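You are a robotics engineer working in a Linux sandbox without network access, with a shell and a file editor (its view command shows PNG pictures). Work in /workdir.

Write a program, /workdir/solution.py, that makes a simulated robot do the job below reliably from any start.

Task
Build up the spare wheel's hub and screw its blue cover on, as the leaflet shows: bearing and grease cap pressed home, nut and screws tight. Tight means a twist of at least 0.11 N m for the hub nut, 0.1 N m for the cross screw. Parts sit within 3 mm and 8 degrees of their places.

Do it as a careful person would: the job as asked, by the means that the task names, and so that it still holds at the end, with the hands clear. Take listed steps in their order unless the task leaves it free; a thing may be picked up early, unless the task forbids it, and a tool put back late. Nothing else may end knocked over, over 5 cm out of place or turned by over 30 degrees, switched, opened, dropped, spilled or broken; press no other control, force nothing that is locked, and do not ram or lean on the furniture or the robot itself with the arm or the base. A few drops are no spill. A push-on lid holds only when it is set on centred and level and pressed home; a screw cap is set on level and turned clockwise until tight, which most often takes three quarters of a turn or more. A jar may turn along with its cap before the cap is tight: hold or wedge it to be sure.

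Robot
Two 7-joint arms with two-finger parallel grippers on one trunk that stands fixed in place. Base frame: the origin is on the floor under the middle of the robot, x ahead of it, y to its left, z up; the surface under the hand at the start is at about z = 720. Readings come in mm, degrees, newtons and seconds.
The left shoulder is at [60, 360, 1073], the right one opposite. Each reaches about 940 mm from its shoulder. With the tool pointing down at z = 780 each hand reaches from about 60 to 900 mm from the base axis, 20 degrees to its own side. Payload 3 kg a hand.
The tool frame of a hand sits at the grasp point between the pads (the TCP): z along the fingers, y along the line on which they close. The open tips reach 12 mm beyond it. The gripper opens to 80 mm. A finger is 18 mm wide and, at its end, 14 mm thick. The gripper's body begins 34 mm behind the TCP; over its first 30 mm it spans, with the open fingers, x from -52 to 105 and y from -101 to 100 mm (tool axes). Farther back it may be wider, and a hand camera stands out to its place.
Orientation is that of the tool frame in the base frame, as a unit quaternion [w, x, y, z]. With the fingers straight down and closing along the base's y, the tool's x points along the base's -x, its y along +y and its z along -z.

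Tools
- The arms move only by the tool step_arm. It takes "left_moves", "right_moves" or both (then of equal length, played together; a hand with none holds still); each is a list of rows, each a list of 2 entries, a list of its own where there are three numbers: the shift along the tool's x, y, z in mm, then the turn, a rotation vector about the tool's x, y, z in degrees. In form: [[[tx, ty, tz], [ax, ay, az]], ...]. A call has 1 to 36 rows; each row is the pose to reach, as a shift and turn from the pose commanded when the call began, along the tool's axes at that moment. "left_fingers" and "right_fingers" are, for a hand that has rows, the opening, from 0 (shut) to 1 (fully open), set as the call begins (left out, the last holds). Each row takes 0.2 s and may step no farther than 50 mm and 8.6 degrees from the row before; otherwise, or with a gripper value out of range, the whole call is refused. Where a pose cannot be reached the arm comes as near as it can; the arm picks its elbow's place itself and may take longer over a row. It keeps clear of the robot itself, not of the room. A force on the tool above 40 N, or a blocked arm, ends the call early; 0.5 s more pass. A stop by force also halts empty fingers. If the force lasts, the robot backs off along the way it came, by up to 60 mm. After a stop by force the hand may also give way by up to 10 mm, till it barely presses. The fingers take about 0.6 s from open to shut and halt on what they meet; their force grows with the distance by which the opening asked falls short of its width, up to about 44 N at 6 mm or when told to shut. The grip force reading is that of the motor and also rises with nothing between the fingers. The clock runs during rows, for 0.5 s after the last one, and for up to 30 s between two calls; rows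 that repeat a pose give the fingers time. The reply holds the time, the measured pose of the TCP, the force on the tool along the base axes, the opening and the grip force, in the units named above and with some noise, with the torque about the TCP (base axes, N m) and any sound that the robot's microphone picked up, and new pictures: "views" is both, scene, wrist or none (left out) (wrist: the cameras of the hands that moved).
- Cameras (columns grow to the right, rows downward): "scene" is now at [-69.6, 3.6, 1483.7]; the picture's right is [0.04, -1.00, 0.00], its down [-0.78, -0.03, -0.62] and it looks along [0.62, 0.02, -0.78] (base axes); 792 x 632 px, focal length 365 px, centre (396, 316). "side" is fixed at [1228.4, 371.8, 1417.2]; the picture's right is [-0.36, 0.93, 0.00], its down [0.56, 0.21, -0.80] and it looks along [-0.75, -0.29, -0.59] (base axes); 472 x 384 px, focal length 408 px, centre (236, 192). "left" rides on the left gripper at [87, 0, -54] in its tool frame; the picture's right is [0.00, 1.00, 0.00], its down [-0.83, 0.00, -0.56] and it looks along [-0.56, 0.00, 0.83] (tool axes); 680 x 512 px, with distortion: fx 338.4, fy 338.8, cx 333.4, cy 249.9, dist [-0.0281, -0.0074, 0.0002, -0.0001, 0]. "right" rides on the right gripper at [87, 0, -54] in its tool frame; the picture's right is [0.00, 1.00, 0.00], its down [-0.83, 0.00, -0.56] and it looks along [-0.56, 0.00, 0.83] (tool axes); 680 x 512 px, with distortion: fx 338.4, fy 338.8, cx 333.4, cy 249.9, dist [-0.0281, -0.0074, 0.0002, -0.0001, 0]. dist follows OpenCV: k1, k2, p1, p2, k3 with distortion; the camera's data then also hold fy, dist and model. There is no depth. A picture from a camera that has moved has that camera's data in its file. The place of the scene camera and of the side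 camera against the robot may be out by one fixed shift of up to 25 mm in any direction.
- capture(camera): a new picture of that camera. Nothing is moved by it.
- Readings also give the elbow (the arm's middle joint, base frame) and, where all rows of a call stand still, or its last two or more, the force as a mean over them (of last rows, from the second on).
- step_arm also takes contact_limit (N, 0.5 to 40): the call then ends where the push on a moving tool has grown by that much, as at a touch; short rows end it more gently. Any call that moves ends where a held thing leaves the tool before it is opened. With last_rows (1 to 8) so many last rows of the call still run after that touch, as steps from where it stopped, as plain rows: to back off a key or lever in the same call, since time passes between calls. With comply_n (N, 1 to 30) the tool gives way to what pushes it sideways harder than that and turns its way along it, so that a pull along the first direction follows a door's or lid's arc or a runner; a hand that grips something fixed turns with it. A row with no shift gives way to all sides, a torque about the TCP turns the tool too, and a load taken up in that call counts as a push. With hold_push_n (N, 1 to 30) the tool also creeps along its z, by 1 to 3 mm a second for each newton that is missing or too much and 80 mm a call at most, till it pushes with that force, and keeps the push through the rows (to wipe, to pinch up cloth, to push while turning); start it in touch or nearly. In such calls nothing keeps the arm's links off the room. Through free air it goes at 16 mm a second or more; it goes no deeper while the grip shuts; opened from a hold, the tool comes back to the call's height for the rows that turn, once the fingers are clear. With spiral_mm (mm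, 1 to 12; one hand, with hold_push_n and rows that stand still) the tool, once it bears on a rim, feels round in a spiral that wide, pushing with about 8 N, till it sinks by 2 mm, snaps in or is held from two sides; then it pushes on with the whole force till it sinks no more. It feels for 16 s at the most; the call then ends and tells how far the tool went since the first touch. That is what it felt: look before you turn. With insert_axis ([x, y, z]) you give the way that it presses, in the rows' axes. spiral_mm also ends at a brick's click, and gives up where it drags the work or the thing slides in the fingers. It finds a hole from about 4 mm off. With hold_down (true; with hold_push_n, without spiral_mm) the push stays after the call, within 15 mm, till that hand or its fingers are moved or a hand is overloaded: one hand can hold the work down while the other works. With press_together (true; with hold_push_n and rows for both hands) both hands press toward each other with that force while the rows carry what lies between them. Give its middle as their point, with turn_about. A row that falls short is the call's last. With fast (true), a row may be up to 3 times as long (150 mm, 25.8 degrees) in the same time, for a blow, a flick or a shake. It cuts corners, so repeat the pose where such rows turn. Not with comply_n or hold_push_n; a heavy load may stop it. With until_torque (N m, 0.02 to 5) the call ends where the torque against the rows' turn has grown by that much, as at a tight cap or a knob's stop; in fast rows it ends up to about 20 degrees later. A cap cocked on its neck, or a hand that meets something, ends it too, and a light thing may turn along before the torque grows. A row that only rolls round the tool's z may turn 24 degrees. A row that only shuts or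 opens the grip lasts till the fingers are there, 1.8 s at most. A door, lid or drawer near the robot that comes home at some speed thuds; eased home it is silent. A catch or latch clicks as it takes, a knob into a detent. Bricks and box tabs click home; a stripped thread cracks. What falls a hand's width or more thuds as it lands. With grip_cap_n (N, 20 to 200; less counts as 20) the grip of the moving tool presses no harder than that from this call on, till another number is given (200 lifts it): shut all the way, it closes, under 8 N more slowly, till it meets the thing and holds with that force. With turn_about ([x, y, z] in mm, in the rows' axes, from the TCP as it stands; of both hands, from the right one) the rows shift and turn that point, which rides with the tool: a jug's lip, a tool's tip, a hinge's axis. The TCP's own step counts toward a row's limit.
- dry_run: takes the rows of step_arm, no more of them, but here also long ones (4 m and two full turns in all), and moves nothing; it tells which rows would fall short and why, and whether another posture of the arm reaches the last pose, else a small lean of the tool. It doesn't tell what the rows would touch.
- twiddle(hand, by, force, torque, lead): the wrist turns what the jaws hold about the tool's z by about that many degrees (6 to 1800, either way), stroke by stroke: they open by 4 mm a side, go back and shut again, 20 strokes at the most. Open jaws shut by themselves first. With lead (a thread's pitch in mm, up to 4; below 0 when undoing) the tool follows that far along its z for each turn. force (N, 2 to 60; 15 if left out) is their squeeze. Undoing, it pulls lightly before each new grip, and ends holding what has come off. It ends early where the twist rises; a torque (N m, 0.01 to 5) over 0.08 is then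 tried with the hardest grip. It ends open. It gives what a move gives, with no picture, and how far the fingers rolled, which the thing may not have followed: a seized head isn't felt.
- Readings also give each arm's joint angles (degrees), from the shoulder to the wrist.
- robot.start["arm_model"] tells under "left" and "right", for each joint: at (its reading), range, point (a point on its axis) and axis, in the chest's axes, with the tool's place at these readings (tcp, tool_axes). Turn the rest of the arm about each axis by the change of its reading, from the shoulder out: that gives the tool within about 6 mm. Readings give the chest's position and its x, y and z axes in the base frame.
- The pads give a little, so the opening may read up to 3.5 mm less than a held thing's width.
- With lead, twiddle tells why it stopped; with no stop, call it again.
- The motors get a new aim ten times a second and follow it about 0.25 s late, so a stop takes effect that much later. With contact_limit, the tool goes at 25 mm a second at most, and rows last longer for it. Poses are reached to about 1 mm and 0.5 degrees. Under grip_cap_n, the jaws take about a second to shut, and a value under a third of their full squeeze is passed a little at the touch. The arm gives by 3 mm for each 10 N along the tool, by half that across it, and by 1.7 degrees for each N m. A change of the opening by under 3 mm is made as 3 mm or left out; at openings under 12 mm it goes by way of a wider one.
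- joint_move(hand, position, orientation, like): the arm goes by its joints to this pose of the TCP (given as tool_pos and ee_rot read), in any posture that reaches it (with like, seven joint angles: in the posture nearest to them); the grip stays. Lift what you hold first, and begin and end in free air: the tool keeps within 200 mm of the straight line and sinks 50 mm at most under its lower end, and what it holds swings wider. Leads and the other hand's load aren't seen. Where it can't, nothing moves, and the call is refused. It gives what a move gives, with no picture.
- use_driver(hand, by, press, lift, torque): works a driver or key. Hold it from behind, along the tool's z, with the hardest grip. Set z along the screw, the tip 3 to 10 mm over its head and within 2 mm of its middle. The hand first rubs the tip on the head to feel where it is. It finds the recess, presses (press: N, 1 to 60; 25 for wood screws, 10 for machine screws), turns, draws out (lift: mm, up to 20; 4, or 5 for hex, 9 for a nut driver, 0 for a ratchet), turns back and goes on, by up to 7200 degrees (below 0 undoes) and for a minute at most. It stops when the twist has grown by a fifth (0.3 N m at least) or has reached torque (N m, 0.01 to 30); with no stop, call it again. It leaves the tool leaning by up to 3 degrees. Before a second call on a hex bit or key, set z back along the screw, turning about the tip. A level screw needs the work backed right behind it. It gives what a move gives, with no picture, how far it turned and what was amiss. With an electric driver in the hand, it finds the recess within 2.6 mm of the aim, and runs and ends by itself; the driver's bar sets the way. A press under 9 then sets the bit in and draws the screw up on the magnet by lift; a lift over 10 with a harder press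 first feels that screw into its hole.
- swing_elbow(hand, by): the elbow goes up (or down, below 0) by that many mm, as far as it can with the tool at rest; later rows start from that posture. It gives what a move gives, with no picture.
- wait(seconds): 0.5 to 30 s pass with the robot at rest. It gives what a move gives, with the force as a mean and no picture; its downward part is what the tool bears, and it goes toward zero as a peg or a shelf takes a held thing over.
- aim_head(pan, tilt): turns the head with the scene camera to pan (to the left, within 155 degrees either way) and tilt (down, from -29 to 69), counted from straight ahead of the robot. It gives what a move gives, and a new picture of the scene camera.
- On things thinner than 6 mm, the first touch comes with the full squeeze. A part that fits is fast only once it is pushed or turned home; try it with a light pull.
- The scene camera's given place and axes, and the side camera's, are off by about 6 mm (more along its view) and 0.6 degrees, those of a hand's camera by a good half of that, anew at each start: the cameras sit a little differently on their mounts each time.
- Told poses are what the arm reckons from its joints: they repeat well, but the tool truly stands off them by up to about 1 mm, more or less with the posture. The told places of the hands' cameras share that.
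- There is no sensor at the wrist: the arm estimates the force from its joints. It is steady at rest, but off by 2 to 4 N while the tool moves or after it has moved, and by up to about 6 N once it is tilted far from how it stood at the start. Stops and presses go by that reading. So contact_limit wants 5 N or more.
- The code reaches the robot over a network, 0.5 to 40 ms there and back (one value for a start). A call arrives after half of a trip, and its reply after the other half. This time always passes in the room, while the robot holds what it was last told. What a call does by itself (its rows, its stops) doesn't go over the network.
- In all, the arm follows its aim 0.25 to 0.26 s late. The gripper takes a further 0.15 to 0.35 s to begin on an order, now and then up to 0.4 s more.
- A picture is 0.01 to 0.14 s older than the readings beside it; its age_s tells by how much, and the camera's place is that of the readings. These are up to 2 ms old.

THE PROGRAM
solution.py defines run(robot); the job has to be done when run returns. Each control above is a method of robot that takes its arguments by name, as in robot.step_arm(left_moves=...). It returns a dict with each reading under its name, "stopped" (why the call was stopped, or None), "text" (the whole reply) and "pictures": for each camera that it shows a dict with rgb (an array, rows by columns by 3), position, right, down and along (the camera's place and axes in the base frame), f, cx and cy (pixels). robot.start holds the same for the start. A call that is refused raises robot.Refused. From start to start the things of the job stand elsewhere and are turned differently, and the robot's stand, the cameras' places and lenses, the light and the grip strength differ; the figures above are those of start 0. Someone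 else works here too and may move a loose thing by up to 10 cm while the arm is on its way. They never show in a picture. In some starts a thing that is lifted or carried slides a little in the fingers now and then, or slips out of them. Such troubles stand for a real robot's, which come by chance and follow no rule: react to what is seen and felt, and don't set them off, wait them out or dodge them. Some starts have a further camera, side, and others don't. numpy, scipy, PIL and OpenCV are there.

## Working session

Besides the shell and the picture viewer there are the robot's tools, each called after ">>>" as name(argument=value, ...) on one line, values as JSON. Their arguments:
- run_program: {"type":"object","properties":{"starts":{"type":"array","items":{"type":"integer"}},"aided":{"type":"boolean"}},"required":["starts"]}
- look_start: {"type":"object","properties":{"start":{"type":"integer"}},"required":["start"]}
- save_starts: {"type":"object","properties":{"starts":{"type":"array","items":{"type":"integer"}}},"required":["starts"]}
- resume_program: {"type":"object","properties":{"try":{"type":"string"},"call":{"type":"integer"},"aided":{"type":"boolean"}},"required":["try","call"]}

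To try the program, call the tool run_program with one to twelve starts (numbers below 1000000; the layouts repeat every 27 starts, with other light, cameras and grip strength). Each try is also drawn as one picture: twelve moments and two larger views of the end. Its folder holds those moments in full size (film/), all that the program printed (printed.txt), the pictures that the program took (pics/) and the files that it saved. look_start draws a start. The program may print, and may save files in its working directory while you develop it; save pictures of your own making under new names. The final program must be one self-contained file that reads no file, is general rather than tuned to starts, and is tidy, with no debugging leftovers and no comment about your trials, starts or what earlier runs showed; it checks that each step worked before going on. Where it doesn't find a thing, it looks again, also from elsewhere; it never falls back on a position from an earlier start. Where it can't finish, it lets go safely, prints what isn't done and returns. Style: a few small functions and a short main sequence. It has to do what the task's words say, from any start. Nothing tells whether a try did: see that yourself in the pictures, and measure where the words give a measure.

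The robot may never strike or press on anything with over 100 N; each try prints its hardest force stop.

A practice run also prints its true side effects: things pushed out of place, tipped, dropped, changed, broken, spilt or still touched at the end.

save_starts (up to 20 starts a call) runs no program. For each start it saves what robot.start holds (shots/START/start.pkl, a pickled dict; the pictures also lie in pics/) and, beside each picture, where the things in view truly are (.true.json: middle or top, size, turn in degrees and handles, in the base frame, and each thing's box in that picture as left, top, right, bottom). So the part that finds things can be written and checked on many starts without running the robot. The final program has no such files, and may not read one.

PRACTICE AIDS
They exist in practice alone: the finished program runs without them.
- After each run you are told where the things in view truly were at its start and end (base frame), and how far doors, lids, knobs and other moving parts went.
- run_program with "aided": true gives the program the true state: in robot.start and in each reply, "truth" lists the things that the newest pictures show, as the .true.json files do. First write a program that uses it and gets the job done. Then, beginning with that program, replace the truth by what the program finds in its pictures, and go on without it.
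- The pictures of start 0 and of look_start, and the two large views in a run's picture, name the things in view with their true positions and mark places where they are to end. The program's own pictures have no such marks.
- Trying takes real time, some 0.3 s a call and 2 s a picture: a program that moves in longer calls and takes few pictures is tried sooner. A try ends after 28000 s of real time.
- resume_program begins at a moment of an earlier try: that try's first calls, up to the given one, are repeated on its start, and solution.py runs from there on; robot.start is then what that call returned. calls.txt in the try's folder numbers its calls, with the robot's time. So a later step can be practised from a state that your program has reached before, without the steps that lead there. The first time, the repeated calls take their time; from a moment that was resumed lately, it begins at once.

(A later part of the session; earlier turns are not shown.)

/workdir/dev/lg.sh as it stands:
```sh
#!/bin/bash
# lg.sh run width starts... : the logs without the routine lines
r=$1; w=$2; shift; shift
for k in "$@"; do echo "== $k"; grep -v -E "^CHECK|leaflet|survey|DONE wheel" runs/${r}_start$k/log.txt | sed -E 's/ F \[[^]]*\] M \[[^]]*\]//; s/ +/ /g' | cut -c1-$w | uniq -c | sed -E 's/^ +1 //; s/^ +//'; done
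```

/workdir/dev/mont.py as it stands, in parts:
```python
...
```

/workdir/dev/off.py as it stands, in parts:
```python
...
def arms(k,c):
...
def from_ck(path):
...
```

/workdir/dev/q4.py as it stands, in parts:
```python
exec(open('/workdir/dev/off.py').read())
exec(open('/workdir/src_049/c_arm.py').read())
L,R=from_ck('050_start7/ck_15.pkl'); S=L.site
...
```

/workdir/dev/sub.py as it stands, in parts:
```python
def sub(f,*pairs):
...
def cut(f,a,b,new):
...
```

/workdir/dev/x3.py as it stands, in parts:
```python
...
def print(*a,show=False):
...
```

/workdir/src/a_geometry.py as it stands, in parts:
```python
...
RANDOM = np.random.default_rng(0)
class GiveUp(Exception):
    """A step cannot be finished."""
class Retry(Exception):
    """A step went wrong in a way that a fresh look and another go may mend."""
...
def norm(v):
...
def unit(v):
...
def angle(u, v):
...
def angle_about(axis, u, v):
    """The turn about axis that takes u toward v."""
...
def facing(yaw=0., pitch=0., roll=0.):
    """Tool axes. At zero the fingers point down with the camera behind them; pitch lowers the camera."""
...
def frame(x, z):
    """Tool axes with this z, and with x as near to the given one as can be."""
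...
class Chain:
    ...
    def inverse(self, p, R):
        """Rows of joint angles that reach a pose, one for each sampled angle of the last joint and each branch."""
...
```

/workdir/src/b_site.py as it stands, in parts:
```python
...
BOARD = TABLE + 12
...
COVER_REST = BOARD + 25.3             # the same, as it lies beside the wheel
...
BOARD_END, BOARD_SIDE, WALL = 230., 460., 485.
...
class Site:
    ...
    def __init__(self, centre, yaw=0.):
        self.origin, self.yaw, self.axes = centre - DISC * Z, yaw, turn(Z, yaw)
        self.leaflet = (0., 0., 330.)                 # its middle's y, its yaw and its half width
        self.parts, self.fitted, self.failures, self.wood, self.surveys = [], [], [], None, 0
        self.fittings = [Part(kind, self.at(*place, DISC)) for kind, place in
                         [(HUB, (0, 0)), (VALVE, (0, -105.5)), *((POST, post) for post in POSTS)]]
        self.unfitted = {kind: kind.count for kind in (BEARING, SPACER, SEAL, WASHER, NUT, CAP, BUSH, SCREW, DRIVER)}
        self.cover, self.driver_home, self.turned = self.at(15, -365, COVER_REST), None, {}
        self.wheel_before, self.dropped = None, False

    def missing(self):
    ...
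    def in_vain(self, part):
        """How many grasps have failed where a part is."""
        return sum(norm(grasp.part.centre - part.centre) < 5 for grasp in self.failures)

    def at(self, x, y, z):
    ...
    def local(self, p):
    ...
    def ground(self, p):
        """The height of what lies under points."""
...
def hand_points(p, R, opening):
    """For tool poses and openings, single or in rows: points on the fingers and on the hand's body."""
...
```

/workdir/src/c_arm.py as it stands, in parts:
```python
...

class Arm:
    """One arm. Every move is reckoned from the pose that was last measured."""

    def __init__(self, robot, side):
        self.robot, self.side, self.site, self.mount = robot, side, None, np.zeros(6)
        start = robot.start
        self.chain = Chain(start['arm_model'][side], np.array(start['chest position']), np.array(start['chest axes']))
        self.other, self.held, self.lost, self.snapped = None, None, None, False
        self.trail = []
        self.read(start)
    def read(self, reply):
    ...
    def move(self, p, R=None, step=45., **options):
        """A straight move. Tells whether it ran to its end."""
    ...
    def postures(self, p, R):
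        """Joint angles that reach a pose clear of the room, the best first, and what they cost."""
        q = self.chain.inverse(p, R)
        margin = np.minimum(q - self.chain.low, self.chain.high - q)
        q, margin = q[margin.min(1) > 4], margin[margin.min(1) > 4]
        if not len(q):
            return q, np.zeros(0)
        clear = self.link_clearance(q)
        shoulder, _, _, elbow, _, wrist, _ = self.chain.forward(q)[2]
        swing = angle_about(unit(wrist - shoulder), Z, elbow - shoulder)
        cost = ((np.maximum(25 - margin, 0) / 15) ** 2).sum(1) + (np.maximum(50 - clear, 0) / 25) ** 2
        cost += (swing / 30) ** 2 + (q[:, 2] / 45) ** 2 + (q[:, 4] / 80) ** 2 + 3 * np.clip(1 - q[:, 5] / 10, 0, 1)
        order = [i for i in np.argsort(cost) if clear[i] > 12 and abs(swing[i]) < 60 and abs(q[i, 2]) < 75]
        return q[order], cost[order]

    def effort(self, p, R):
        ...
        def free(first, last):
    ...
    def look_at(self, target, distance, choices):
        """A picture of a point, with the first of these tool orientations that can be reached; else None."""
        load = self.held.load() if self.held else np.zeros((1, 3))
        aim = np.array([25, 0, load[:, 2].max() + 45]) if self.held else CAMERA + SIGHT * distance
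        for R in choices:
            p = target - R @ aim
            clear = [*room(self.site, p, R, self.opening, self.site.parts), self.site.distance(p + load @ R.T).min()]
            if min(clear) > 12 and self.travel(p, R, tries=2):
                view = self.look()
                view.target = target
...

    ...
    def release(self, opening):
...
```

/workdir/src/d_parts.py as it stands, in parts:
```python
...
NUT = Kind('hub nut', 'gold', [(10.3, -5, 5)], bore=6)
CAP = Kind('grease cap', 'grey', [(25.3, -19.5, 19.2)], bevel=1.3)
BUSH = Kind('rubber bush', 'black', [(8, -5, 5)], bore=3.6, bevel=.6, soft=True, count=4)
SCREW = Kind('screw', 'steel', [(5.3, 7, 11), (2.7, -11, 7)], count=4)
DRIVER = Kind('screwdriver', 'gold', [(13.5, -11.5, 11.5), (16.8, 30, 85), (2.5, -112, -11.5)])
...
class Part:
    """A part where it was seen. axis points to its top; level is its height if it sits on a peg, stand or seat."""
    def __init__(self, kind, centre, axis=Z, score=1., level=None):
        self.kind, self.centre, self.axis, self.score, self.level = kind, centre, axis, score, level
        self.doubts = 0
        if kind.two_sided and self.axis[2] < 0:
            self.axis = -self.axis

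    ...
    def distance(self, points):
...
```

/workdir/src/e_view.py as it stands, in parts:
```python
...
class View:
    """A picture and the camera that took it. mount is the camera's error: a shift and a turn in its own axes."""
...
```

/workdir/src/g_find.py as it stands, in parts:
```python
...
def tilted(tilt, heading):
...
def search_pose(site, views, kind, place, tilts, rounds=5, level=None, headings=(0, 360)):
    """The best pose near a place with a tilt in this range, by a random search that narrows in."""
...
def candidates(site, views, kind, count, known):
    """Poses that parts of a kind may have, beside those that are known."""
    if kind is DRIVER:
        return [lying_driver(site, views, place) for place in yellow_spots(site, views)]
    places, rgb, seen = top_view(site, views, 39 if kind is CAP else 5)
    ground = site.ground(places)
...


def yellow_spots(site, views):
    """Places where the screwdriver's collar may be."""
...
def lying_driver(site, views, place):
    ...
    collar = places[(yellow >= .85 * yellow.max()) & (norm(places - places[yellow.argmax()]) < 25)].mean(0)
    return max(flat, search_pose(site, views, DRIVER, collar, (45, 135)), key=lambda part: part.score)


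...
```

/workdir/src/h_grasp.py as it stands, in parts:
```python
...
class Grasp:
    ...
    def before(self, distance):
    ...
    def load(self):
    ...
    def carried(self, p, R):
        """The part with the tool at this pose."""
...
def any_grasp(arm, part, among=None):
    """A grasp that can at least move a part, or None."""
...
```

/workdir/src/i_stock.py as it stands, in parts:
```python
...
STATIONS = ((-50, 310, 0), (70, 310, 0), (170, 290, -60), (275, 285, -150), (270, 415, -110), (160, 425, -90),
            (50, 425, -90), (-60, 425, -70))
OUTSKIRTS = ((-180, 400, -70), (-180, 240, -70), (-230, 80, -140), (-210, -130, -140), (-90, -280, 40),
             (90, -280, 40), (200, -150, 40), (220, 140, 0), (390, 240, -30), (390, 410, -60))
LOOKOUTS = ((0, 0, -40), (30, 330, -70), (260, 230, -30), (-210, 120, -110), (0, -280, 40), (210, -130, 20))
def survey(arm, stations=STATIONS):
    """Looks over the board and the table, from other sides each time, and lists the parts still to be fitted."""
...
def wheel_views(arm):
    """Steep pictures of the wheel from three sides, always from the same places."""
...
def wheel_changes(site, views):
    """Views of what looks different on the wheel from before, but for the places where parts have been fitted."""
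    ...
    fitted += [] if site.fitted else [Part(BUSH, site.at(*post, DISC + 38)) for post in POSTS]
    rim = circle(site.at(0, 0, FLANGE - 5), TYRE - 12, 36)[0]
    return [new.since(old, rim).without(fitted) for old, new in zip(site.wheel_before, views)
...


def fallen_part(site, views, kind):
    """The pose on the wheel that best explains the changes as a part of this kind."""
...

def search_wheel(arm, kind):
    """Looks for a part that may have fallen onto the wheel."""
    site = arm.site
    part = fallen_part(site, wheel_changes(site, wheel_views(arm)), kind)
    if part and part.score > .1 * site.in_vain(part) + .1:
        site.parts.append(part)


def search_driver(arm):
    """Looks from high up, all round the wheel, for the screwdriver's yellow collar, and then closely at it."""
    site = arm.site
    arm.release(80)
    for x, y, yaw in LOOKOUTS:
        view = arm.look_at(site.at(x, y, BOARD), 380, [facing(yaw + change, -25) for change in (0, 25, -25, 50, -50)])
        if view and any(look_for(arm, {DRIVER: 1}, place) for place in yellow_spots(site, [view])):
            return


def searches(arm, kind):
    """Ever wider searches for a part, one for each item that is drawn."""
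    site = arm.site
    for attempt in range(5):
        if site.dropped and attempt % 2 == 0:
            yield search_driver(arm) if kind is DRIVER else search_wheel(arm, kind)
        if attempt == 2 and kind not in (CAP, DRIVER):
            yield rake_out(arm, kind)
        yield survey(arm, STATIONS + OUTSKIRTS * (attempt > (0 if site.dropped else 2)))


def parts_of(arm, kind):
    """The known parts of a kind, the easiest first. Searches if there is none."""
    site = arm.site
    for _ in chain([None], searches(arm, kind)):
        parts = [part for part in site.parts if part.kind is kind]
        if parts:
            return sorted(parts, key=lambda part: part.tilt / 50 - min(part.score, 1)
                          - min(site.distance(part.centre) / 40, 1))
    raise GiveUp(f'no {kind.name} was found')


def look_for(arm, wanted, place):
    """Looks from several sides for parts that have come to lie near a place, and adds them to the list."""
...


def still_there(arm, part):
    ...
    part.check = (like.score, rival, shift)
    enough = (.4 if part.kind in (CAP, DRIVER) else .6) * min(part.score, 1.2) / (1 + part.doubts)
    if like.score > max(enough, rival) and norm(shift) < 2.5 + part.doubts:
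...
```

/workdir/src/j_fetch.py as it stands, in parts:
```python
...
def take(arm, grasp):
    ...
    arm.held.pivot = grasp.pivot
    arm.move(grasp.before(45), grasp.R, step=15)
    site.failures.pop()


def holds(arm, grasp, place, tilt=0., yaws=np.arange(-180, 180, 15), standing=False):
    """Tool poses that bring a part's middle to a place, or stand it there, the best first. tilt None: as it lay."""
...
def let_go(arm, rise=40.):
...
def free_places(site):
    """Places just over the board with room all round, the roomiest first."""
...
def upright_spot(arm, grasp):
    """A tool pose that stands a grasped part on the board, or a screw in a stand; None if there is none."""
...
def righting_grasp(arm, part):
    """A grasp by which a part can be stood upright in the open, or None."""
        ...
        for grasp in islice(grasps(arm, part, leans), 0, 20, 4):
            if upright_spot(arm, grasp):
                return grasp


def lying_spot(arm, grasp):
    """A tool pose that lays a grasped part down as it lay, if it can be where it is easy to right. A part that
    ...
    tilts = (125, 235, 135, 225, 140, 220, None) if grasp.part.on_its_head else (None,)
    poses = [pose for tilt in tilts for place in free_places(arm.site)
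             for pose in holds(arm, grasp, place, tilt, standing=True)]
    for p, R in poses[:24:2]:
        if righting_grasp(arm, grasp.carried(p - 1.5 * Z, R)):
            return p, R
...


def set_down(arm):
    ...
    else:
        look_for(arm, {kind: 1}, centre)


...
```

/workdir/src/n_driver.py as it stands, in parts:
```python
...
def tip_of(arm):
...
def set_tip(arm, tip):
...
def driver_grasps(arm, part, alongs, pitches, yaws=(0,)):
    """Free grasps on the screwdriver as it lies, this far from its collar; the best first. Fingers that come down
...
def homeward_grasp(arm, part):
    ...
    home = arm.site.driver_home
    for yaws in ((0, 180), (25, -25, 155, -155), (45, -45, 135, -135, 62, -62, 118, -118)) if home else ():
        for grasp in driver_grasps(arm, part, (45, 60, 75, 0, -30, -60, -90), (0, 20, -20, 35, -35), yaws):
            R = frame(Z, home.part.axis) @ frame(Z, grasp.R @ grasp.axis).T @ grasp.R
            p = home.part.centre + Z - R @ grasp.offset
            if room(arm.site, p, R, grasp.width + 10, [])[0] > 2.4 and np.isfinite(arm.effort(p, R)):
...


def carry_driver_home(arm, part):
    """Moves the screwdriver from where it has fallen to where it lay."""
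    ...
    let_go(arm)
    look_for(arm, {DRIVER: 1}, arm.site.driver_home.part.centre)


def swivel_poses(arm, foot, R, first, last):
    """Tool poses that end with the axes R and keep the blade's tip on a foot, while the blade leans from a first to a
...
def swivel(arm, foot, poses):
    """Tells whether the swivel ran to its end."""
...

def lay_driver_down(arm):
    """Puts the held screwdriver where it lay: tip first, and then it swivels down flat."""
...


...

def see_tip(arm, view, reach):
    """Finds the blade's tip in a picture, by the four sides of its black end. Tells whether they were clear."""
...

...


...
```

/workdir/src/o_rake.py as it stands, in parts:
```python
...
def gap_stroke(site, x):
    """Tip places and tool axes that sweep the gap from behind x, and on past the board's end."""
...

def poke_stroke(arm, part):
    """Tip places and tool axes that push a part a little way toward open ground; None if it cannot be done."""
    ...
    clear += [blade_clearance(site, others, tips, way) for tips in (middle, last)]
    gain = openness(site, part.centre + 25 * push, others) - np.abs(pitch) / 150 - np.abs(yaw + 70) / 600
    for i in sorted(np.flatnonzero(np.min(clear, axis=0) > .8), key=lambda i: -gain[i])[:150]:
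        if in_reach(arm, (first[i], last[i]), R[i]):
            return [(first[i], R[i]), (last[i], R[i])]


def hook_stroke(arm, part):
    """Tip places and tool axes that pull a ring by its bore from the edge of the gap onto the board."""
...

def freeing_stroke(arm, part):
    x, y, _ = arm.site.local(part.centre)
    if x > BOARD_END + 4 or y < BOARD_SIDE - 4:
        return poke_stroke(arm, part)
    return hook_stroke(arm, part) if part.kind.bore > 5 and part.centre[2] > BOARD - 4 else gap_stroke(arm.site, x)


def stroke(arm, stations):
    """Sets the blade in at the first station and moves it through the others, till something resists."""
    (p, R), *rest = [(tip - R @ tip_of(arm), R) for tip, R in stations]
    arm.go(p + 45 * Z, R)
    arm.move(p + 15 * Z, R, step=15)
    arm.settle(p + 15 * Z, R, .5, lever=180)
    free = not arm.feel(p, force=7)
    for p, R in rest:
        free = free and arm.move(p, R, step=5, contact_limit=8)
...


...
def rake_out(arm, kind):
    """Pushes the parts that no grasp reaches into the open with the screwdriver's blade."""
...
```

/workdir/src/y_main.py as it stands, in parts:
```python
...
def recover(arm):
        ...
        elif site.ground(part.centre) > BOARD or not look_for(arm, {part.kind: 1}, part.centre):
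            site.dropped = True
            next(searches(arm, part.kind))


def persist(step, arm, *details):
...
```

```bash
cd /workdir; dev/lg.sh 062 150 9 | sed -n '/again t 1301.8/,$p' | grep -v -E "POSTURE|trying" | head -14; dev/lg.sh 062 200 8 | sed -n '/DONE run screw 4/,/DONE tighten screw 3/p' | grep -v -E "POSTURE|STOP|^\[" | head -50; grep -h "was stopped on" -B3 runs/062_start17/log.txt | cut -c1-330
```

```text
again t 1301.8 True screw(-59,192|125|0.35) err [ 13.4 119.2 13.1]/0 0.00 0.00 [0. 0.]
grip screw sq 1 pitch 0 w 10.6 t 1310.1 [379.4 301.7 841.2] op 0.0 | 
3 REFUSED it found no way there; nothing moved [353. 288. 889.] [ -41. -46. 71. 170. -113. -3. -5.]
REFUSED it found no way there; nothing moved [360. 281. 908.] [ -39. -49. 66. 170. -110. -7. -11.]
5 REFUSED it found no way there; nothing moved [353. 288. 889.] [ -41. -46. 71. 170. -113. -3. -5.]
REFUSED it found no way there; nothing moved [353. 288. 904.] [ -41. -53. 69. 169. -113. -10. -5.]
2 REFUSED it found no way there; nothing moved [353. 288. 889.] [ -41. -46. 71. 170. -113. -3. -5.]
REFUSED it found no way there; nothing moved [356. 284. 908.] [ -38. -47. 65. 169. -117. -6. -8.]
REFUSED it found no way there; nothing moved [352. 287. 905.] [ -41. -53. 70. 169. -114. -10. -4.]
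REFUSED it found no way there; nothing moved [353. 288. 929.] [ -41. -59. 66. 168. -118. -18. -2.]
REFUSED it found no way there; nothing moved [353. 288. 889.] [ -41. -46. 71. 170. -113. -3. -5.]
REFUSED it found no way there; nothing moved [367. 289. 909.] [ -45. -56. 73. 167. -113. -11. -4.]
REFUSED it found no way there; nothing moved [353. 288. 889.] [ -41. -46. 71. 170. -113. -3. -5.]
REFUSED it found no way there; nothing moved [357. 283. 908.] [ -43. -55. 71. 168. -115. -13. -2.]
DONE run screw 4 down t 1617.6 [([-72.4, -74.0, 816.0], 0, -163.0), ([74.6, 74.0, 816.0], 0, 88.0), ([74.6, -73.0, 816.0], 0, 174.0)]
look_for ['screwdriver'] [-98. 312. 742.] ['screwdriver(-97,312|93|1.19) err [ -0.4 -12.9 -4.2]/22']
again t 1642.1 False screwdriver(-97,311|91|1.21) err [ -0.1 -13. -5.1]/22 0.24 0.93 [ 2.2 -9.5]
the screwdriver lies elsewhere: trying again
look_for ['screwdriver'] [-98. 312. 743.] ['screwdriver(-97,310|86|1.22) err [ 0.4 -14. -6. ]/22']
again t 1675.7 False screwdriver(-97,312|93|1.19) err [ -0.4 -12.9 -4.2]/22 0.20 0.00 [ 1.8 -8.2]
the screwdriver lies elsewhere: trying again
again t 1687.4 True screwdriver(-97,310|86|1.22) err [ 0.3 -14.6 -6. ]/22 0.38 0.00 [-0.2 -1.6]
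grip screwdriver sq 1 pitch 9 w 33.5 t 1693.8 [349.3 317.2 747.6] op 32.8 | 
point down (np.float64(1.3326384326816667), np.float64(52.5))
the left arm found no way: trying again
point down (np.float64(1.3326384326816667), np.float64(52.5))
REFUSED it found no way there; nothing moved [675. 337. 960.] [ 37. 17. -33. 123. -42. 32. 94.]
swivel t 1722.8 [568.3 240.6 951.4] op 32.0 | 
tip [ 1.58 0.15 177.34] 0.20
tip touch t 1732.9 [527. 405.9 905.9] op 32.0 | stopped in row 20 (left hand): the force on the tool changed by as much as was asked; the 
tip [ 2.58 0.35 174.19] 0.16
driver mid in tool [ 1.4 0.4 72.3] model [ 1.1 0.1 73. ] op 32.0 84 -130.0
head [ 72.17 -72.73 827. ]
tip [ 2.78 0.75 174.18] 0.14
driven [ 2.57 -1.07 -3.27] t 1766.0 [508.5 -9.5 997.9] op 32.5 | turned: 20.0 ; stopped: the twist has grown
DONE tighten screw 1 t 1768.5 
head [-74.98 73.04 827. ]
tip [ 3.98 -0.05 174.16] 0.24
driven [ 2.78 0.53 -4.27] t 1797.0 [362.3 139. 996.9] op 33.5 | turned: 36.0 ; stopped: the twist has grown
DONE tighten screw 2 t 1799.3 
head [ 71.74 74.32 827. ]
tip [ 5.37 -0.05 174.12] 0.23
driven [ 0.06 -1.34 -4.16] t 1842.9 [509.1 139.1 997. ] op 34.0 | turned: 114.0 ; stopped: the twist has grown
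DONE tighten screw 3 t 1845.2 
CHECKPOINT 25 call 935
  POSTURE [  1. -39.  -8. 153.  -6.  66.  -4.] [ -5.  25.   7.   9.  95. -49.  91.] stopped (left hand):
STOP call 936 stopped (left hand): the force on the tool passed its limit at 40 N (the reading left [454.0, 423.7, 926.3] [-0.3, -0.4, -1.0] [-4.7, -13.1, -0.8, 161.4, 89.1, 16.3, 87.6] run>persist>park>go>travel><genexpr>>by_joints
the left arm was stopped on its way: trying again
```

```bash
cd /workdir; sed -n '929,940p' runs/062_start17/calls.txt | cut -c1-330; export OMP_NUM_THREADS=1 OPENBLAS_NUM_THREADS=1; cat > dev/q22.py <<'E'
exec(open('/workdir/dev/off.py').read())
L,R=from_ck('062_start8/ck_24.pkl'); S=L.site; home=S.driver_home
print(S.local(home.p),home.R,home.part.axis,home.axis,home.pivot,tip_of(L),L.held.pivot,L.held.axis)
foot = home.p + home.R @ (home.pivot - norm(tip_of(L) - L.held.pivot) * home.axis)
foot[2], last = BOARD + 2, angle_about(Y, Z, -home.axis)
P=swivel_poses(L, foot, home.R, last - 57, last - 1.8)
for p,Rr in P[:3]+P[-1:]: print(S.local(p),S.distance(hand_points(p,Rr,32)).min(),L.effort(p,Rr),len(L.chain.inverse(p,Rr)))
print(L.chain.low,L.chain.high)
E
python dev/q22.py
```

```text
929 1522.8 s joint_move
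930 1522.8 s capture
931 1525.1 s joint_move
932 1525.1 s capture
933 1530.0 s joint_move
934 1530.0 s capture
935 1531.4 s step_arm
936 1534.3 s joint_move
937 1535.8 s step_arm
938 1538.8 s joint_move
939 1539.5 s step_arm
[-86.4 252.  747.6] [[-0.2  1.   0. ]
 [ 1.   0.2 -0.2]
 [-0.2  0.  -1. ]] [ 0.2 -1.   0.1] [-1.  -0.   0.1] [0. 0. 3.] [  6.2   2.4 174.1] [0. 0. 3.] [-0. -0. -1.]
[-99.5 322.9 907.3] 95.62611422632364 inf 130
[-101.7  335.1  885.6] 83.48952598639903 inf 97
[-99.4 322.8 877.7] 86.84980307359655 inf 87
[-86.5 252.4 752.6] 5.145190277480594 1.9911008518888447 373
[-164.  -99. -164.    6. -164.  -33. -209.] [164.  99. 164. 174. 164. 179. 119.]
```

```bash
cd /workdir; for d in runs/061_* runs/062_*; do echo -n "${d#runs/0}:$(grep -c REFUSED $d/log.txt) "; done; echo; grep -h "again.*False" runs/06[12]_*/log.txt | sed -E 's/.*False //; s/ +/ /g' | sort | cut -c1-100; grep -h "STOP" runs/062_*/log.txt | grep -v -E "twist has|left the tool" | sed -E 's/STOP call [0-9]+ stopped//; s/the force on the tool passed its limit at/F/; s/ \(left hand\)//' | cut -c1-210
```

```text
61_start1:1 61_start3:0 61_start5:4 62_start10:1 62_start11:0 62_start12:0 62_start13:0 62_start14:0 62_start15:3 62_start17:1 62_start2:0 62_start4:0 62_start6:1 62_start8:2 62_start9:44 
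bearing(185,280|0|1.64) err [44.6 40.2 0. ]/0 0.03 -0.09 [ 4.4 -2.6]
bush(278,453|0|1.20) err [-0.1 0.9 0. ]/0 0.49 0.00 [-0.1 -0.4]
bush(44,257|23|1.31) err [ 0.1 -0.1 2.8]/0 0.86 0.92 [-0. 0.8]
bush(49,321|0|1.47) err [ 5.3 63.8 0. ]/0 0.01 -0.11 [0.9 5.1]
bush(77,344|0|1.48) err [ 9.2 -20.5 0. ]/0 0.04 0.00 [-1.2 -2.6]
cap(110,440|0|1.10) err [52.8 40.1 0.5]/0 0.21 0.00 [-9. -2.5]
cap(163,370|0|0.63) err [-6. 5.7 0.5]/0 1.16 1.05 [ 5.1 -4.7]
cap(57,401|0|1.09) err [0.7 1.3 0.5]/0 1.06 0.94 [-1.7 -2.8]
screw(-4,274|0|1.00) err [ 1.1 -0.1 -0.1]/10 0.64 0.00 [-3.7 -1.6]
screw(-62,337|80|1.36) err [-0.5 -0.8 0.6]/80 0.65 0.00 [ 0.3 -0.6]
screw(-7,278|25|0.98) err [-1.9 4.8 0.1]/10 0.65 0.51 [2.7 0.7]
screw(285,441|179|0.97) 1.15 0.00 [-4.2 -0.8]
screw(286,442|25|0.77) 0.59 0.00 [-4.8 -3.4]
screw(351,463|179|0.73) 0.18 0.00 [-4.3 -0.6]
screw(77,326|80|1.48) err [-1.4 -0.7 0.6]/81 0.60 0.00 [0.1 1.3]
screw(77,328|80|1.47) 0.72 0.00 [-0. -1.]
screw(79,328|80|1.38) err [ 0.3 -0.8 0.6]/80 0.65 0.00 [0.7 0.1]
screw(79,329|80|1.45) err [-1.3 -1. 0.6]/80 0.67 0.00 [-0.3 0.5]
screw(79,329|80|1.48) err [-0.4 -0.8 0.6]/80 0.71 0.00 [-1. 0.5]
screw(80,328|80|1.39) err [-0.5 -0.7 0.6]/80 0.61 0.00 [-0.1 0.2]
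screw(81,330|80|1.53) err [-0.6 0. 0.6]/81 0.69 0.00 [-0.1 0.5]
screw(89,340|80|1.41) err [-1.4 -0.6 0.6]/80 0.67 0.00 [-0.6 -0.7]
screw(90,340|110|1.12) err [-0.3 -0.5 4.8]/80 0.94 1.04 [-1.1 -0.1]
screwdriver(-80,329|92|1.13) err [ -0.9 -12.4 -3.7]/22 0.33 0.98 [-2.1 -3.5]
screwdriver(-96,310|86|1.23) err [ -1. -13.4 -2.7]/0 0.41 0.00 [-0.4 0.2]
screwdriver(-97,311|91|1.21) err [ -0.1 -13. -5.1]/22 0.24 0.93 [ 2.2 -9.5]
screwdriver(-97,312|93|1.19) err [ -0.4 -12.9 -4.2]/22 0.20 0.00 [ 1.8 -8.2]
screwdriver(-99,310|87|1.46) err [ 0.1 -14.4 -2.7]/0 0.44 0.00 [-0.7 -0.3]
screwdriver(-99,310|87|1.51) err [ 0.3 -13.1 -2.7]/0 0.45 0.00 [-0.2 0.8]
screwdriver(-99,311|86|1.55) err [ 0. -13.9 -2.7]/0 0.44 0.00 [0. 0.9]
screwdriver(-99,311|86|1.56) err [ 1.1 -14. -2.7]/0 0.45 0.00 [-0.5 0.4]
screwdriver(-99,311|87|1.45) err [ 0.7 -13.9 -2.7]/0 0.44 0.00 [-0.5 -1.1]
screwdriver(-99,311|87|1.54) err [ 2.4 -17.8 -2.7]/22 0.47 0.00 [-2.1 4. ]
washer(124,281|0|1.34) err [ -0.4 1.8 -10. ]/0 1.53 1.52 [ 1.5 -6. ]
washer(26,235|75|0.70) err [-98.3 -44.5 0.9]/0 0.16 0.02 [-10.4 -0.4]
 in row 11: F 40 N (t left [436.5, 164.7, 812.6] [-0.4, -0.5, 0.4] [21.1, 12.3, 5.5, 151.3, -3.1, 16.3, -90.5] slide_on>onto_axle>lower>sink>feel>move>rows
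 in row 3: F 40 N (th left [610.5, -9.7, 840.5] [-0.6, 2.6, -0.9] [26.0, 37.4, 8.7, 100.5, -7.5, 42.9, -186.4] <module>>run>persist>insert_screw>sink>hold>rows
 in row 7: F 40 N (th left [462.4, 139.1, 839.1] [1.6, 0.7, -6.0] [27.4, 11.4, 1.2, 145.4, 0.2, 23.1, -46.8] run>persist>insert_screw>sink>feel>move>rows
 in row 7: F 40 N (th left [610.8, 140.7, 839.7] [1.5, 0.5, 0.2] [19.4, 27.5, 2.3, 117.9, -2.7, 34.8, -81.3] run>persist>insert_screw>sink>feel>move>rows
 in row 4: F 40 N (th left [438.4, 64.5, 806.4] [-0.3, 1.4, 0.1] [34.5, 19.1, 3.1, 140.4, -2.5, 20.7, -125.1] _run_code><module>>run>persist>press_on>hold>rows
: F 40 N (the reading left [454.0, 423.7, 926.3] [-0.3, -0.4, -1.0] [-4.7, -13.1, -0.8, 161.4, 89.1, 16.3, 87.6] run>persist>park>go>travel><genexpr>>by_joints
 in row 7: F 40 N (th left [464.8, -6.3, 840.9] [1.0, 0.8, 0.3] [45.1, 21.4, -2.8, 128.3, 1.4, 30.1, -78.6] run>persist>insert_screw>sink>feel>move>rows
STOP call 974 the bit has found no recess left [613.1, -16.8, 999.8] [0.7, -2.1, 0.0] [25.2, 24.6, 10.9, 95.9, -6.6, 59.1, 6.8] _run_module_as_main>_run_code><module>>run>persist>tighten
 in row 11: F 40 N (t left [509.7, -6.4, 838.6] [3.2, -0.8, 0.0] [38.6, 25.8, 0.6, 120.9, 0.0, 33.1, -20.6] run>persist>insert_screw>sink>feel>move>rows
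 in row 12: F 40 N (t left [363.7, 138.7, 838.9] [2.0, -0.7, -0.2] [32.2, 1.7, 3.9, 160.6, 1.2, 17.5, -40.1] run>persist>insert_screw>sink>feel>move>rows
 in row 12: F 40 N (t left [511.7, 141.0, 838.5] [4.1, -0.5, -0.2] [21.1, 16.6, 4.4, 136.9, -3.7, 26.7, -76.7] run>persist>insert_screw>sink>feel>move>rows
 in row 3: F 40 N (th left [364.4, 187.5, 835.9] [-0.1, 0.7, -1.1] [28.3, -0.8, 1.3, 164.9, 0.3, 16.0, -30.8] <module>>run>persist>insert_screw>sink>hold>rows
```

```bash
cd /workdir; export OMP_NUM_THREADS=1 OPENBLAS_NUM_THREADS=1; cat > dev/q23.py <<'E'
import pickle,glob,sys,numpy as np,collections
np.set_printoptions(suppress=True,precision=0,linewidth=200)
for f in sorted(glob.glob('/workdir/runs/06[12]_*/data.pkl')):
    d=pickle.load(open(f,'rb')); o=d['left'][0]
    out=['%s%s@%s'%(l['tag'][:3],np.round(l['q'][[3,4,5,6]]).astype(int).tolist(),np.round((l['p']-o)[:2]).astype(int).tolist()) for l in d['log'] if l['side']=='left' and (abs(l['q'][4])>100 or l['q'][5]<0)]
    print(f.split('/')[3],len(out),' '.join(dict.fromkeys(out)).replace(', ',',')[:420])
E
python dev/q23.py
```

```text
061_start1 3 par[121,-3,-5,-184]@[278,288] for[150,153,-28,110]@[-95,325] for[149,153,-28,109]@[-94,324]
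061_start3 1 aga[155,67,-10,13]@[-88,440]
061_start5 1 aga[125,101,9,-81]@[64,326]
062_start10 2 aga[152,33,-18,10]@[66,315] for[148,150,-26,92]@[-97,325]
062_start11 1 aga[133,135,12,-129]@[55,329]
062_start12 1 aga[126,122,11,-117]@[56,332]
062_start13 1 aga[148,143,17,-96]@[-79,368]
062_start14 1 aga[153,25,-8,-153]@[-44,403]
062_start15 3 aga[160,137,22,-159]@[-65,346] aga[140,126,16,-144]@[68,345] for[150,152,-26,100]@[-96,325]
062_start17 3 par[128,4,-8,-175]@[242,282] for[149,154,-28,109]@[-96,324] for[150,152,-28,111]@[-97,324]
062_start2 2 aga[130,104,13,-129]@[47,319] aga[127,126,11,-104]@[56,327]
062_start4 0 
062_start6 4 par[128,0,-8,-172]@[243,283] for[150,154,-28,108]@[-96,325] aga[140,142,14,-132]@[67,341] for[149,153,-28,108]@[-92,328]
062_start8 8 aga[165,148,22,-161]@[-82,340] aga[165,149,23,-162]@[-83,342] for[150,153,-28,109]@[-95,324] rak[126,-101,47,-42]@[199,359] for[150,154,-28,108]@[-96,328] aga[154,-113,-22,24]@[-86,258] for[150,153,-28,110]@[-94,325] for[150,153,-28,109]@[-94,325]
062_start9 6 aga[159,-153,18,-192]@[-62,330] for[149,154,-26,98]@[-96,323] rak[125,-101,33,-40]@[201,357] for[149,154,-26,98]@[-97,324] aga[151,46,-17,7]@[67,318] aga[160,-134,-13,-176]@[-75,177]
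```

```bash
cd /workdir; export OMP_NUM_THREADS=1 OPENBLAS_NUM_THREADS=1; cat dev/mont.py; cat > dev/q24.py <<'E'
exec(open('/workdir/dev/off.py').read())
d=load('/workdir/runs/062_start9/data.pkl'); o=d['left'][0]
W=[l for l in d['log'] if l['tag']=='other' and l['side']=='left' and l['opening']>75 and l['p'][2]>900]
print([(l['n'],np.round(l['q'][[2,4,5]]).astype(int).tolist()) for l in W][:15])
L,R=from_ck('062_start9/ck_15.pkl'); S=L.site
V=[View(l['pic'],l['mount'],l['opening']) for l in W]
S.wheel_before=V[3:6]; C=wheel_changes(S,V[6:9])
ims=[v.picture['rgb'][:,:,::-1] for v in V[3:9]]+[np.dstack([(c.change*c.free*255).astype(np.uint8)]*3) for c in C]
ims=[cv2.resize(i,None,fx=.6,fy=.6,interpolation=cv2.INTER_AREA) for i in ims]
cv2.imwrite('v/a.png',np.vstack([np.hstack(ims[i:i+3]) for i in (0,3,6)]))
E
python dev/q24.py
```

```text
import sys,cv2,numpy as np
def mont(files,out,cols=3,rot=False,scale=1,crop=None,label=True):
    ims=[]
    for f in files:
        im=cv2.imread(f) if isinstance(f,str) else f
        if crop: im=im[crop[1]:crop[3],crop[0]:crop[2]]
        if rot: im=im[::-1,::-1]
        im=cv2.resize(np.ascontiguousarray(im),None,fx=scale,fy=scale,interpolation=cv2.INTER_CUBIC if scale>1 else cv2.INTER_AREA)
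        if label and isinstance(f,str): cv2.putText(im,f.split('/')[-1][:-4],(3,14),0,.5,(0,255,255),1)
        ims.append(im)
    h=max(i.shape[0] for i in ims); w=max(i.shape[1] for i in ims)
    rows=(len(ims)+cols-1)//cols
    W=np.zeros((rows*h,cols*w,3),np.uint8)
    for k,im in enumerate(ims): W[k//cols*h:k//cols*h+im.shape[0],k%cols*w:k%cols*w+im.shape[1]]=im
    cv2.imwrite(out,W)
[(8, [-19, 25, 51]), (9, [-15, -6, 65]), (10, [-6, -37, 38]), (56, [-3, 26, 52]), (57, [0, -6, 66]), (58, [1, -36, 37]), (118, [6, 27, 52]), (119, [8, -7, 65]), (120, [-4, -36, 38]), (122, [0, 26, 52]), (123, [2, -6, 66]), (124, [3, -36, 38]), (125, [4, 27, 52]), (126, [7, -7, 66]), (127, [-4, -36, 38])]
```

View /workdir/v/a.png

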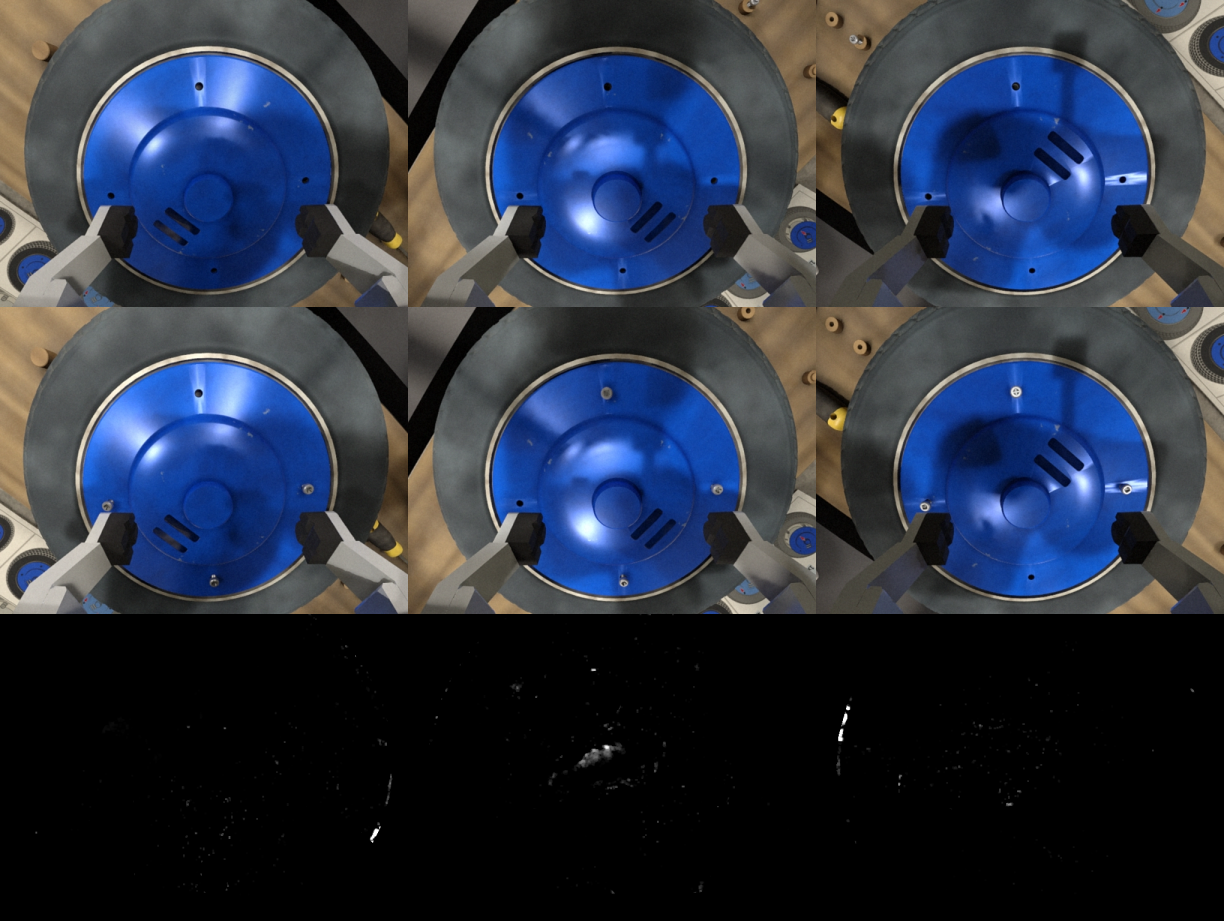

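```bash
cd /workdir; cp -r src src_062; python - <<'E'
exec(open('/workdir/dev/sub.py').read())
# searches with a lasting cursor
cut('i_stock.py','def search_wheel(arm, kind):','def look_for(','''def search_wheel(arm, kind):
    """Looks for a part that may have fallen onto the wheel. Tells whether there is one."""
    site = arm.site
    part = fallen_part(site, wheel_changes(site, wheel_views(arm)), kind)
    if part and part.score > .1 * site.in_vain(part) + .1:
        site.parts.append(part)
    return part in site.parts


def search_driver(arm):
    """Looks from high up, all round the wheel, for the screwdriver's yellow collar, and then closely at it."""
    site = arm.site
    arm.release(80)
    for x, y, yaw in LOOKOUTS:
        view = arm.look_at(site.at(x, y, BOARD), 380, [facing(yaw + change, -25) for change in (0, 25, -25, 50, -50)])
        if view and any(look_for(arm, {DRIVER: 1}, place) for place in yellow_spots(site, [view])):
            return True
    return False


def search_fallen(arm, kind):
    return search_driver(arm) if kind is DRIVER else search_wheel(arm, kind)


def search(arm, kind):
    """The next of ever wider searches for a part: beside the wheel, where it may have fallen, and in the gap."""
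    site = arm.site
    count = site.searches[kind] = site.searches.get(kind, 0) + 1
    if count > 14:
        raise GiveUp(f'no {kind.name} was found')
    if count in (2, 4, 7, 9, 13):
        if site.dropped:
            search_fallen(arm, kind)
    elif count in (5, 11) and kind not in (CAP, DRIVER):
        rake_out(arm, kind)
    else:
        survey(arm, STATIONS + OUTSKIRTS * (count > (1 if site.dropped else 6)))


def parts_of(arm, kind):
    """The known parts of a kind, the easiest first. Searches till there is one."""
    site = arm.site
    while not any(part.kind is kind for part in site.parts):
        search(arm, kind)
    return sorted((part for part in site.parts if part.kind is kind),
                  key=lambda part: part.tilt / 50 - min(part.score, 1) - min(site.distance(part.centre) / 40, 1))


''')
sub('i_stock.py','TYRE - 12, 36','TYRE - 20, 36',
 "enough = (.4 if part.kind in (CAP, DRIVER) else .6) * min","enough = (.3 if part.kind is DRIVER else .42) * min")
sub('b_site.py',"""        self.parts, self.fitted, self.failures, self.wood, self.surveys = [], [], [], None, 0
""","""        self.parts, self.fitted, self.wood, self.wheel_before = [], [], None, None
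        self.failures, self.raked, self.searches, self.surveys, self.dropped = [], [], {}, 0, False
""","""        self.cover, self.driver_home, self.turned = self.at(15, -365, COVER_REST), None, {}
        self.wheel_before, self.dropped = None, False
""","""        self.cover, self.turned = self.at(15, -365, COVER_REST), {}
        self.driver_home, self.driver_out = None, False
""","""        return sum(norm(grasp.part.centre - part.centre) < 5 for grasp in self.failures)
""","""        reach = 15 if self.ground(part.centre) > BOARD else 5
        return sum(norm(grasp.part.centre - part.centre) < reach for grasp in self.failures)
""")
sub('y_main.py',"""            site.dropped = True
            next(searches(arm, part.kind))
""","""            site.dropped = True
            if site.in_vain(part) > 1 or not search_fallen(arm, part.kind):
                search(arm, part.kind)
""")
sub('j_fetch.py',"""    if kind is DRIVER:
        site.driver_home = site.driver_home or grasp
""","""    if kind is DRIVER and not site.driver_out:
        site.driver_home, site.driver_out = site.driver_home if at_home(site, part) else part, True
""","""    arm.move(grasp.before(45), grasp.R, step=15)
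    site.failures.pop()
""","""    site.searches[kind] = 0
    arm.move(grasp.before(45), grasp.R, step=15)
    site.failures.pop()
""","""            if upright_spot(arm, grasp):
                return grasp
""","""            if (part.shifted or arm.effort(grasp.p, grasp.R) < EASY) and upright_spot(arm, grasp):
                return grasp
""","""        look_for(arm, {kind: 1}, centre)
""","""        for part in look_for(arm, {kind: 1}, centre):
            part.shifted = True
""","""    poses = [pose for tilt in tilts for place in free_places(arm.site)
             for pose in holds(arm, grasp, place, tilt, standing=True)]
""","""    poses = [pose for tilt in tilts for place in free_places(arm.site)
             for pose in holds(arm, grasp, place, tilt, standing=True)]
    poses.sort(key=lambda pose: arm.effort(*pose) > EASY)
""")
sub('d_parts.py',"        self.doubts = 0\n","        self.doubts, self.shifted = 0, False\n")
sub('c_arm.py',"""class Arm:
""","""EASY = 6.                             # a posture that costs less is far from the joints' ends and easy to leave


class Arm:
""","""        cost += (swing / 30) ** 2 + (q[:, 2] / 45) ** 2 + (q[:, 4] / 80) ** 2 + 3 * np.clip(1 - q[:, 5] / 10, 0, 1)
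""","""        cost += (swing / 30) ** 2 + (q[:, 2] / 45) ** 2 + (q[:, 4] / 80) ** 2 + (q[:, 4] / 100) ** 4
        cost += 3 * np.clip(1 - q[:, 5] / 10, 0, 1)
""","""        for R in choices:
            p = target - R @ aim
""","""        for R in sorted(choices, key=lambda R: self.effort(target - R @ aim, R) > EASY):
            p = target - R @ aim
""","""with the first of these tool orientations that can be reached; else None.""","""with the first of these tool orientations that is easy or in reach; else None.""")
# the driver
sub('g_find.py',"""    return max(flat, search_pose(site, views, DRIVER, collar, (45, 135)), key=lambda part: part.score)
""","""    free = search_pose(site, views, DRIVER, collar, (45, 135))
    return free if free.score > flat.score + .25 * (norm(free.centre - flat.centre) < 12) else flat
""")
sub('n_driver.py',"""118, -118)) if home else ():""","""118, -118)):""",
"""            R = frame(Z, home.part.axis) @""","""            R = frame(Z, home.axis) @""","""            p = home.part.centre + Z""","""            p = home.centre + Z""",
"""    look_for(arm, {DRIVER: 1}, arm.site.driver_home.part.centre)
""","""    look_for(arm, {DRIVER: 1}, arm.site.driver_home.centre)
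""")
cut('n_driver.py','def lay_driver_down(arm):','def see_tip(','''def laying_plans(arm):
    """Places from the screwdriver's home to the open board, with a foot and the poses that lay it down there."""
    site, home = arm.site, arm.site.driver_home
    centre, axis = site.at(-70, 311, BOARD + 12.3), site.axes @ tilted(86.5, -90)
    for share in (0, .2, .4, .7, 1):
        part = Part(DRIVER, home.centre + share * (centre - home.centre), unit(home.axis + share * (axis - home.axis)))
        for grasp in islice(driver_grasps(arm, part, (60,), (0, 10, 20)), 3):
            foot = grasp.p + grasp.R @ (grasp.pivot - norm(tip_of(arm) - arm.held.pivot) * grasp.axis)
            foot[2], last = site.ground(foot) + 2, angle_about(Y, Z, -grasp.axis)
            poses = swivel_poses(arm, foot, grasp.R, last - 57, last - 1.8)
            if all(np.isfinite(arm.effort(*pose)) for pose in poses[:3] + poses[4::4]):
                yield part.centre, foot, poses


def lay_driver_down(arm):
    """Puts the held screwdriver down tip first, and lets it swivel down flat."""
    plan = next(laying_plans(arm), None)
    if not plan:
        raise GiveUp('there is no room to put the screwdriver down')
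    swivel(arm, *plan[1:])
    let_go(arm)
    look_for(arm, {DRIVER: 1}, plan[0])


def at_home(site, part):
    home = site.driver_home
    return home and norm(part.centre - home.centre) < 25 and angle(part.axis, home.axis) < 15


def lay_driver_back(arm):
    """Sees to it that the screwdriver lies where it did."""
    site = arm.site
    if arm.held:
        lay_driver_down(arm)
    if site.driver_out and not at_home(site, parts_of(arm, DRIVER)[0]):
        carry_driver_home(arm, parts_of(arm, DRIVER)[0])
        if not at_home(site, parts_of(arm, DRIVER)[0]):
            raise Retry('the screwdriver has rolled away')
    site.driver_out = False


''')
# raking
cut('o_rake.py','def freeing_stroke(','def stroke(','''def freeing_stroke(arm, part):
    """A stroke that suits how a part lies, and another one if that has left it there; None if there is none."""
    site = arm.site
    (x, y, _), tried = site.local(part.centre), sum(norm(part.centre - place) < 5 for place in site.raked)
    plans = [lambda: poke_stroke(arm, part, tried)]
    if x < BOARD_END + 12 and y > BOARD_SIDE - 4:
        plans.insert(int(x > BOARD_END - 6), lambda: gap_stroke(site, x))
        if part.kind.bore > 5 and part.centre[2] > BOARD - 4:
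            plans.insert(0, lambda: hook_stroke(arm, part))
    stations = next(filter(None, (plan() for plan in np.roll(plans, -tried))), None)
    site.raked += [part.centre] if stations else []
    return stations


''')
sub('o_rake.py','def poke_stroke(arm, part):','def poke_stroke(arm, part, tried):',
"""np.abs(yaw + 70) / 600
""","""np.abs(yaw + 70) / 600
    gain += RANDOM.normal(0, .3 * tried, 36)[(heading // 10).astype(int)]
""")
E
grep -n "driver_home" src/*.py
export OMP_NUM_THREADS=1 OPENBLAS_NUM_THREADS=1; cat > dev/q25.py <<'E'
exec(open('/workdir/dev/off.py').read())
from multiprocessing import Pool
def one(c):
    L,R,S=arms(1,c); S.leaflet=(0,0,225); out=[]
    home=Part(DRIVER,S.at(-100,311,744.3),tilted(86.5,-90)); S.driver_home=home
    g=next(driver_grasps(L,home,(60,56),(0,10,20))); L.held=g; set_tip(L,np.array([3,0,176.])); L.opening=32
    for dx,dy,h in ((0,0,0),(0,0,11),(0,0,-11),(-60,0,0),(-40,-40,30),(0,50,-30)):
        S.driver_home=Part(DRIVER,S.at(-100+dx,311+dy,744.3),tilted(86.5,-90+h)); pl=next(laying_plans(L),None); out.append(pl and int(norm(pl[0]-S.driver_home.centre)))
    p=Part(SCREW,S.at(231,462,724.3),tilted(80,40)); S.parts=[p]
    for i in range(4):
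        s=freeing_stroke(L,p); out.append(s and (len(s),S.local(s[0][0])[:2].round().tolist(),S.local(s[-1][0])[:2].round().tolist()))
    L.held=None; L.R=facing(); r=[]
    for kind,z,t in ((SCREW,736.3,80),(BUSH,740,90),(NUT,742,90)):
        p=Part(kind,S.at(-50,400,z),tilted(t,20)); S.parts=[p]; g=any_grasp(L,p); S.parts=[]; q,Rr=lying_spot(L,g); p2=g.carried(q-1.5*Z,Rr); S.parts=[p2]; g2=righting_grasp(L,p2)
        r.append((round(L.effort(q,Rr),1),g2 and round(L.effort(g2.p,g2.R),1),g2 and round(L.effort(*upright_spot(L,g2)),1)))
    return c,out,r
with Pool(2) as P:
    for o in P.map(one,[(437,65),(437,165),(437,215),(537,65),(537,165),(587,215)]): print(str(o).replace('np.float64','').replace(' ',''))
E
time python dev/q25.py
```

```text
src/b_site.py:40:        self.driver_home, self.driver_out = None, False
src/j_fetch.py:21:        site.driver_home, site.driver_out = site.driver_home if at_home(site, part) else part, True
src/n_driver.py:45:    home = arm.site.driver_home
src/n_driver.py:55:def carry_driver_home(arm, part):
src/n_driver.py:63:    look_for(arm, {DRIVER: 1}, arm.site.driver_home.centre)
src/n_driver.py:111:            carry_driver_home(arm, part)
src/n_driver.py:125:    site, home = arm.site, arm.site.driver_home
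src/n_driver.py:148:    home = site.driver_home
src/n_driver.py:158:        carry_driver_home(arm, parts_of(arm, DRIVER)[0])
((437,65),[0,0,0,36,80,0,(5,[225.0,478.0],[275.0,466.0]),(5,[225.0,478.0],[275.0,466.0]),(5,[225.0,478.0],[275.0,466.0]),(5,[225.0,478.0],[275.0,466.0])],[((0.1),(0.1),(1.1)),((0.4),(4.4),(0.0)),((0.4),(3.2),(0.0))])
((437,165),[0,0,0,0,56,0,(5,[225.0,478.0],[275.0,466.0]),(5,[225.0,478.0],[275.0,466.0]),(5,[225.0,478.0],[275.0,466.0]),(5,[225.0,478.0],[275.0,466.0])],[((0.2),(0.8),(1.0)),((0.4),(3.5),(0.6)),((0.0),(0.4),(0.0))])
((437,215),[0,0,0,0,56,0,(5,[225.0,478.0],[275.0,466.0]),(5,[225.0,478.0],[275.0,466.0]),(5,[225.0,478.0],[275.0,466.0]),(5,[225.0,478.0],[275.0,466.0])],[((0.0),(5.9),(1.8)),((0.4),(0.6),(0.0)),((0.0),(0.0),(0.0))])
((537,65),[0,0,0,0,56,0,(5,[225.0,478.0],[275.0,466.0]),(5,[225.0,478.0],[275.0,466.0]),(5,[225.0,478.0],[275.0,466.0]),(5,[225.0,478.0],[275.0,466.0])],[((0.0),(4.3),(1.9)),((0.0),(2.3),(1.7)),((0.0),(0.0),(0.0))])
((537,165),[0,0,0,0,56,0,(5,[225.0,478.0],[275.0,466.0]),(5,[225.0,478.0],[275.0,466.0]),(5,[225.0,478.0],[275.0,466.0]),(5,[225.0,478.0],[275.0,466.0])],[((0.0),(3.9),(1.8)),((0.0),(2.5),(1.9)),((0.0),(0.0),(0.0))])
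((587,215),[0,0,0,0,56,0,(5,[225.0,478.0],[275.0,466.0]),(5,[225.0,478.0],[275.0,466.0]),(5,[225.0,478.0],[275.0,466.0]),(5,[225.0,478.0],[275.0,466.0])],[((0.0),(2.4),(1.8)),((0.0),(2.3),(1.0)),((0.0),(0.2),(2.3))])
real	0m22.064s
user	0m41.697s
sys	0m0.755s
```

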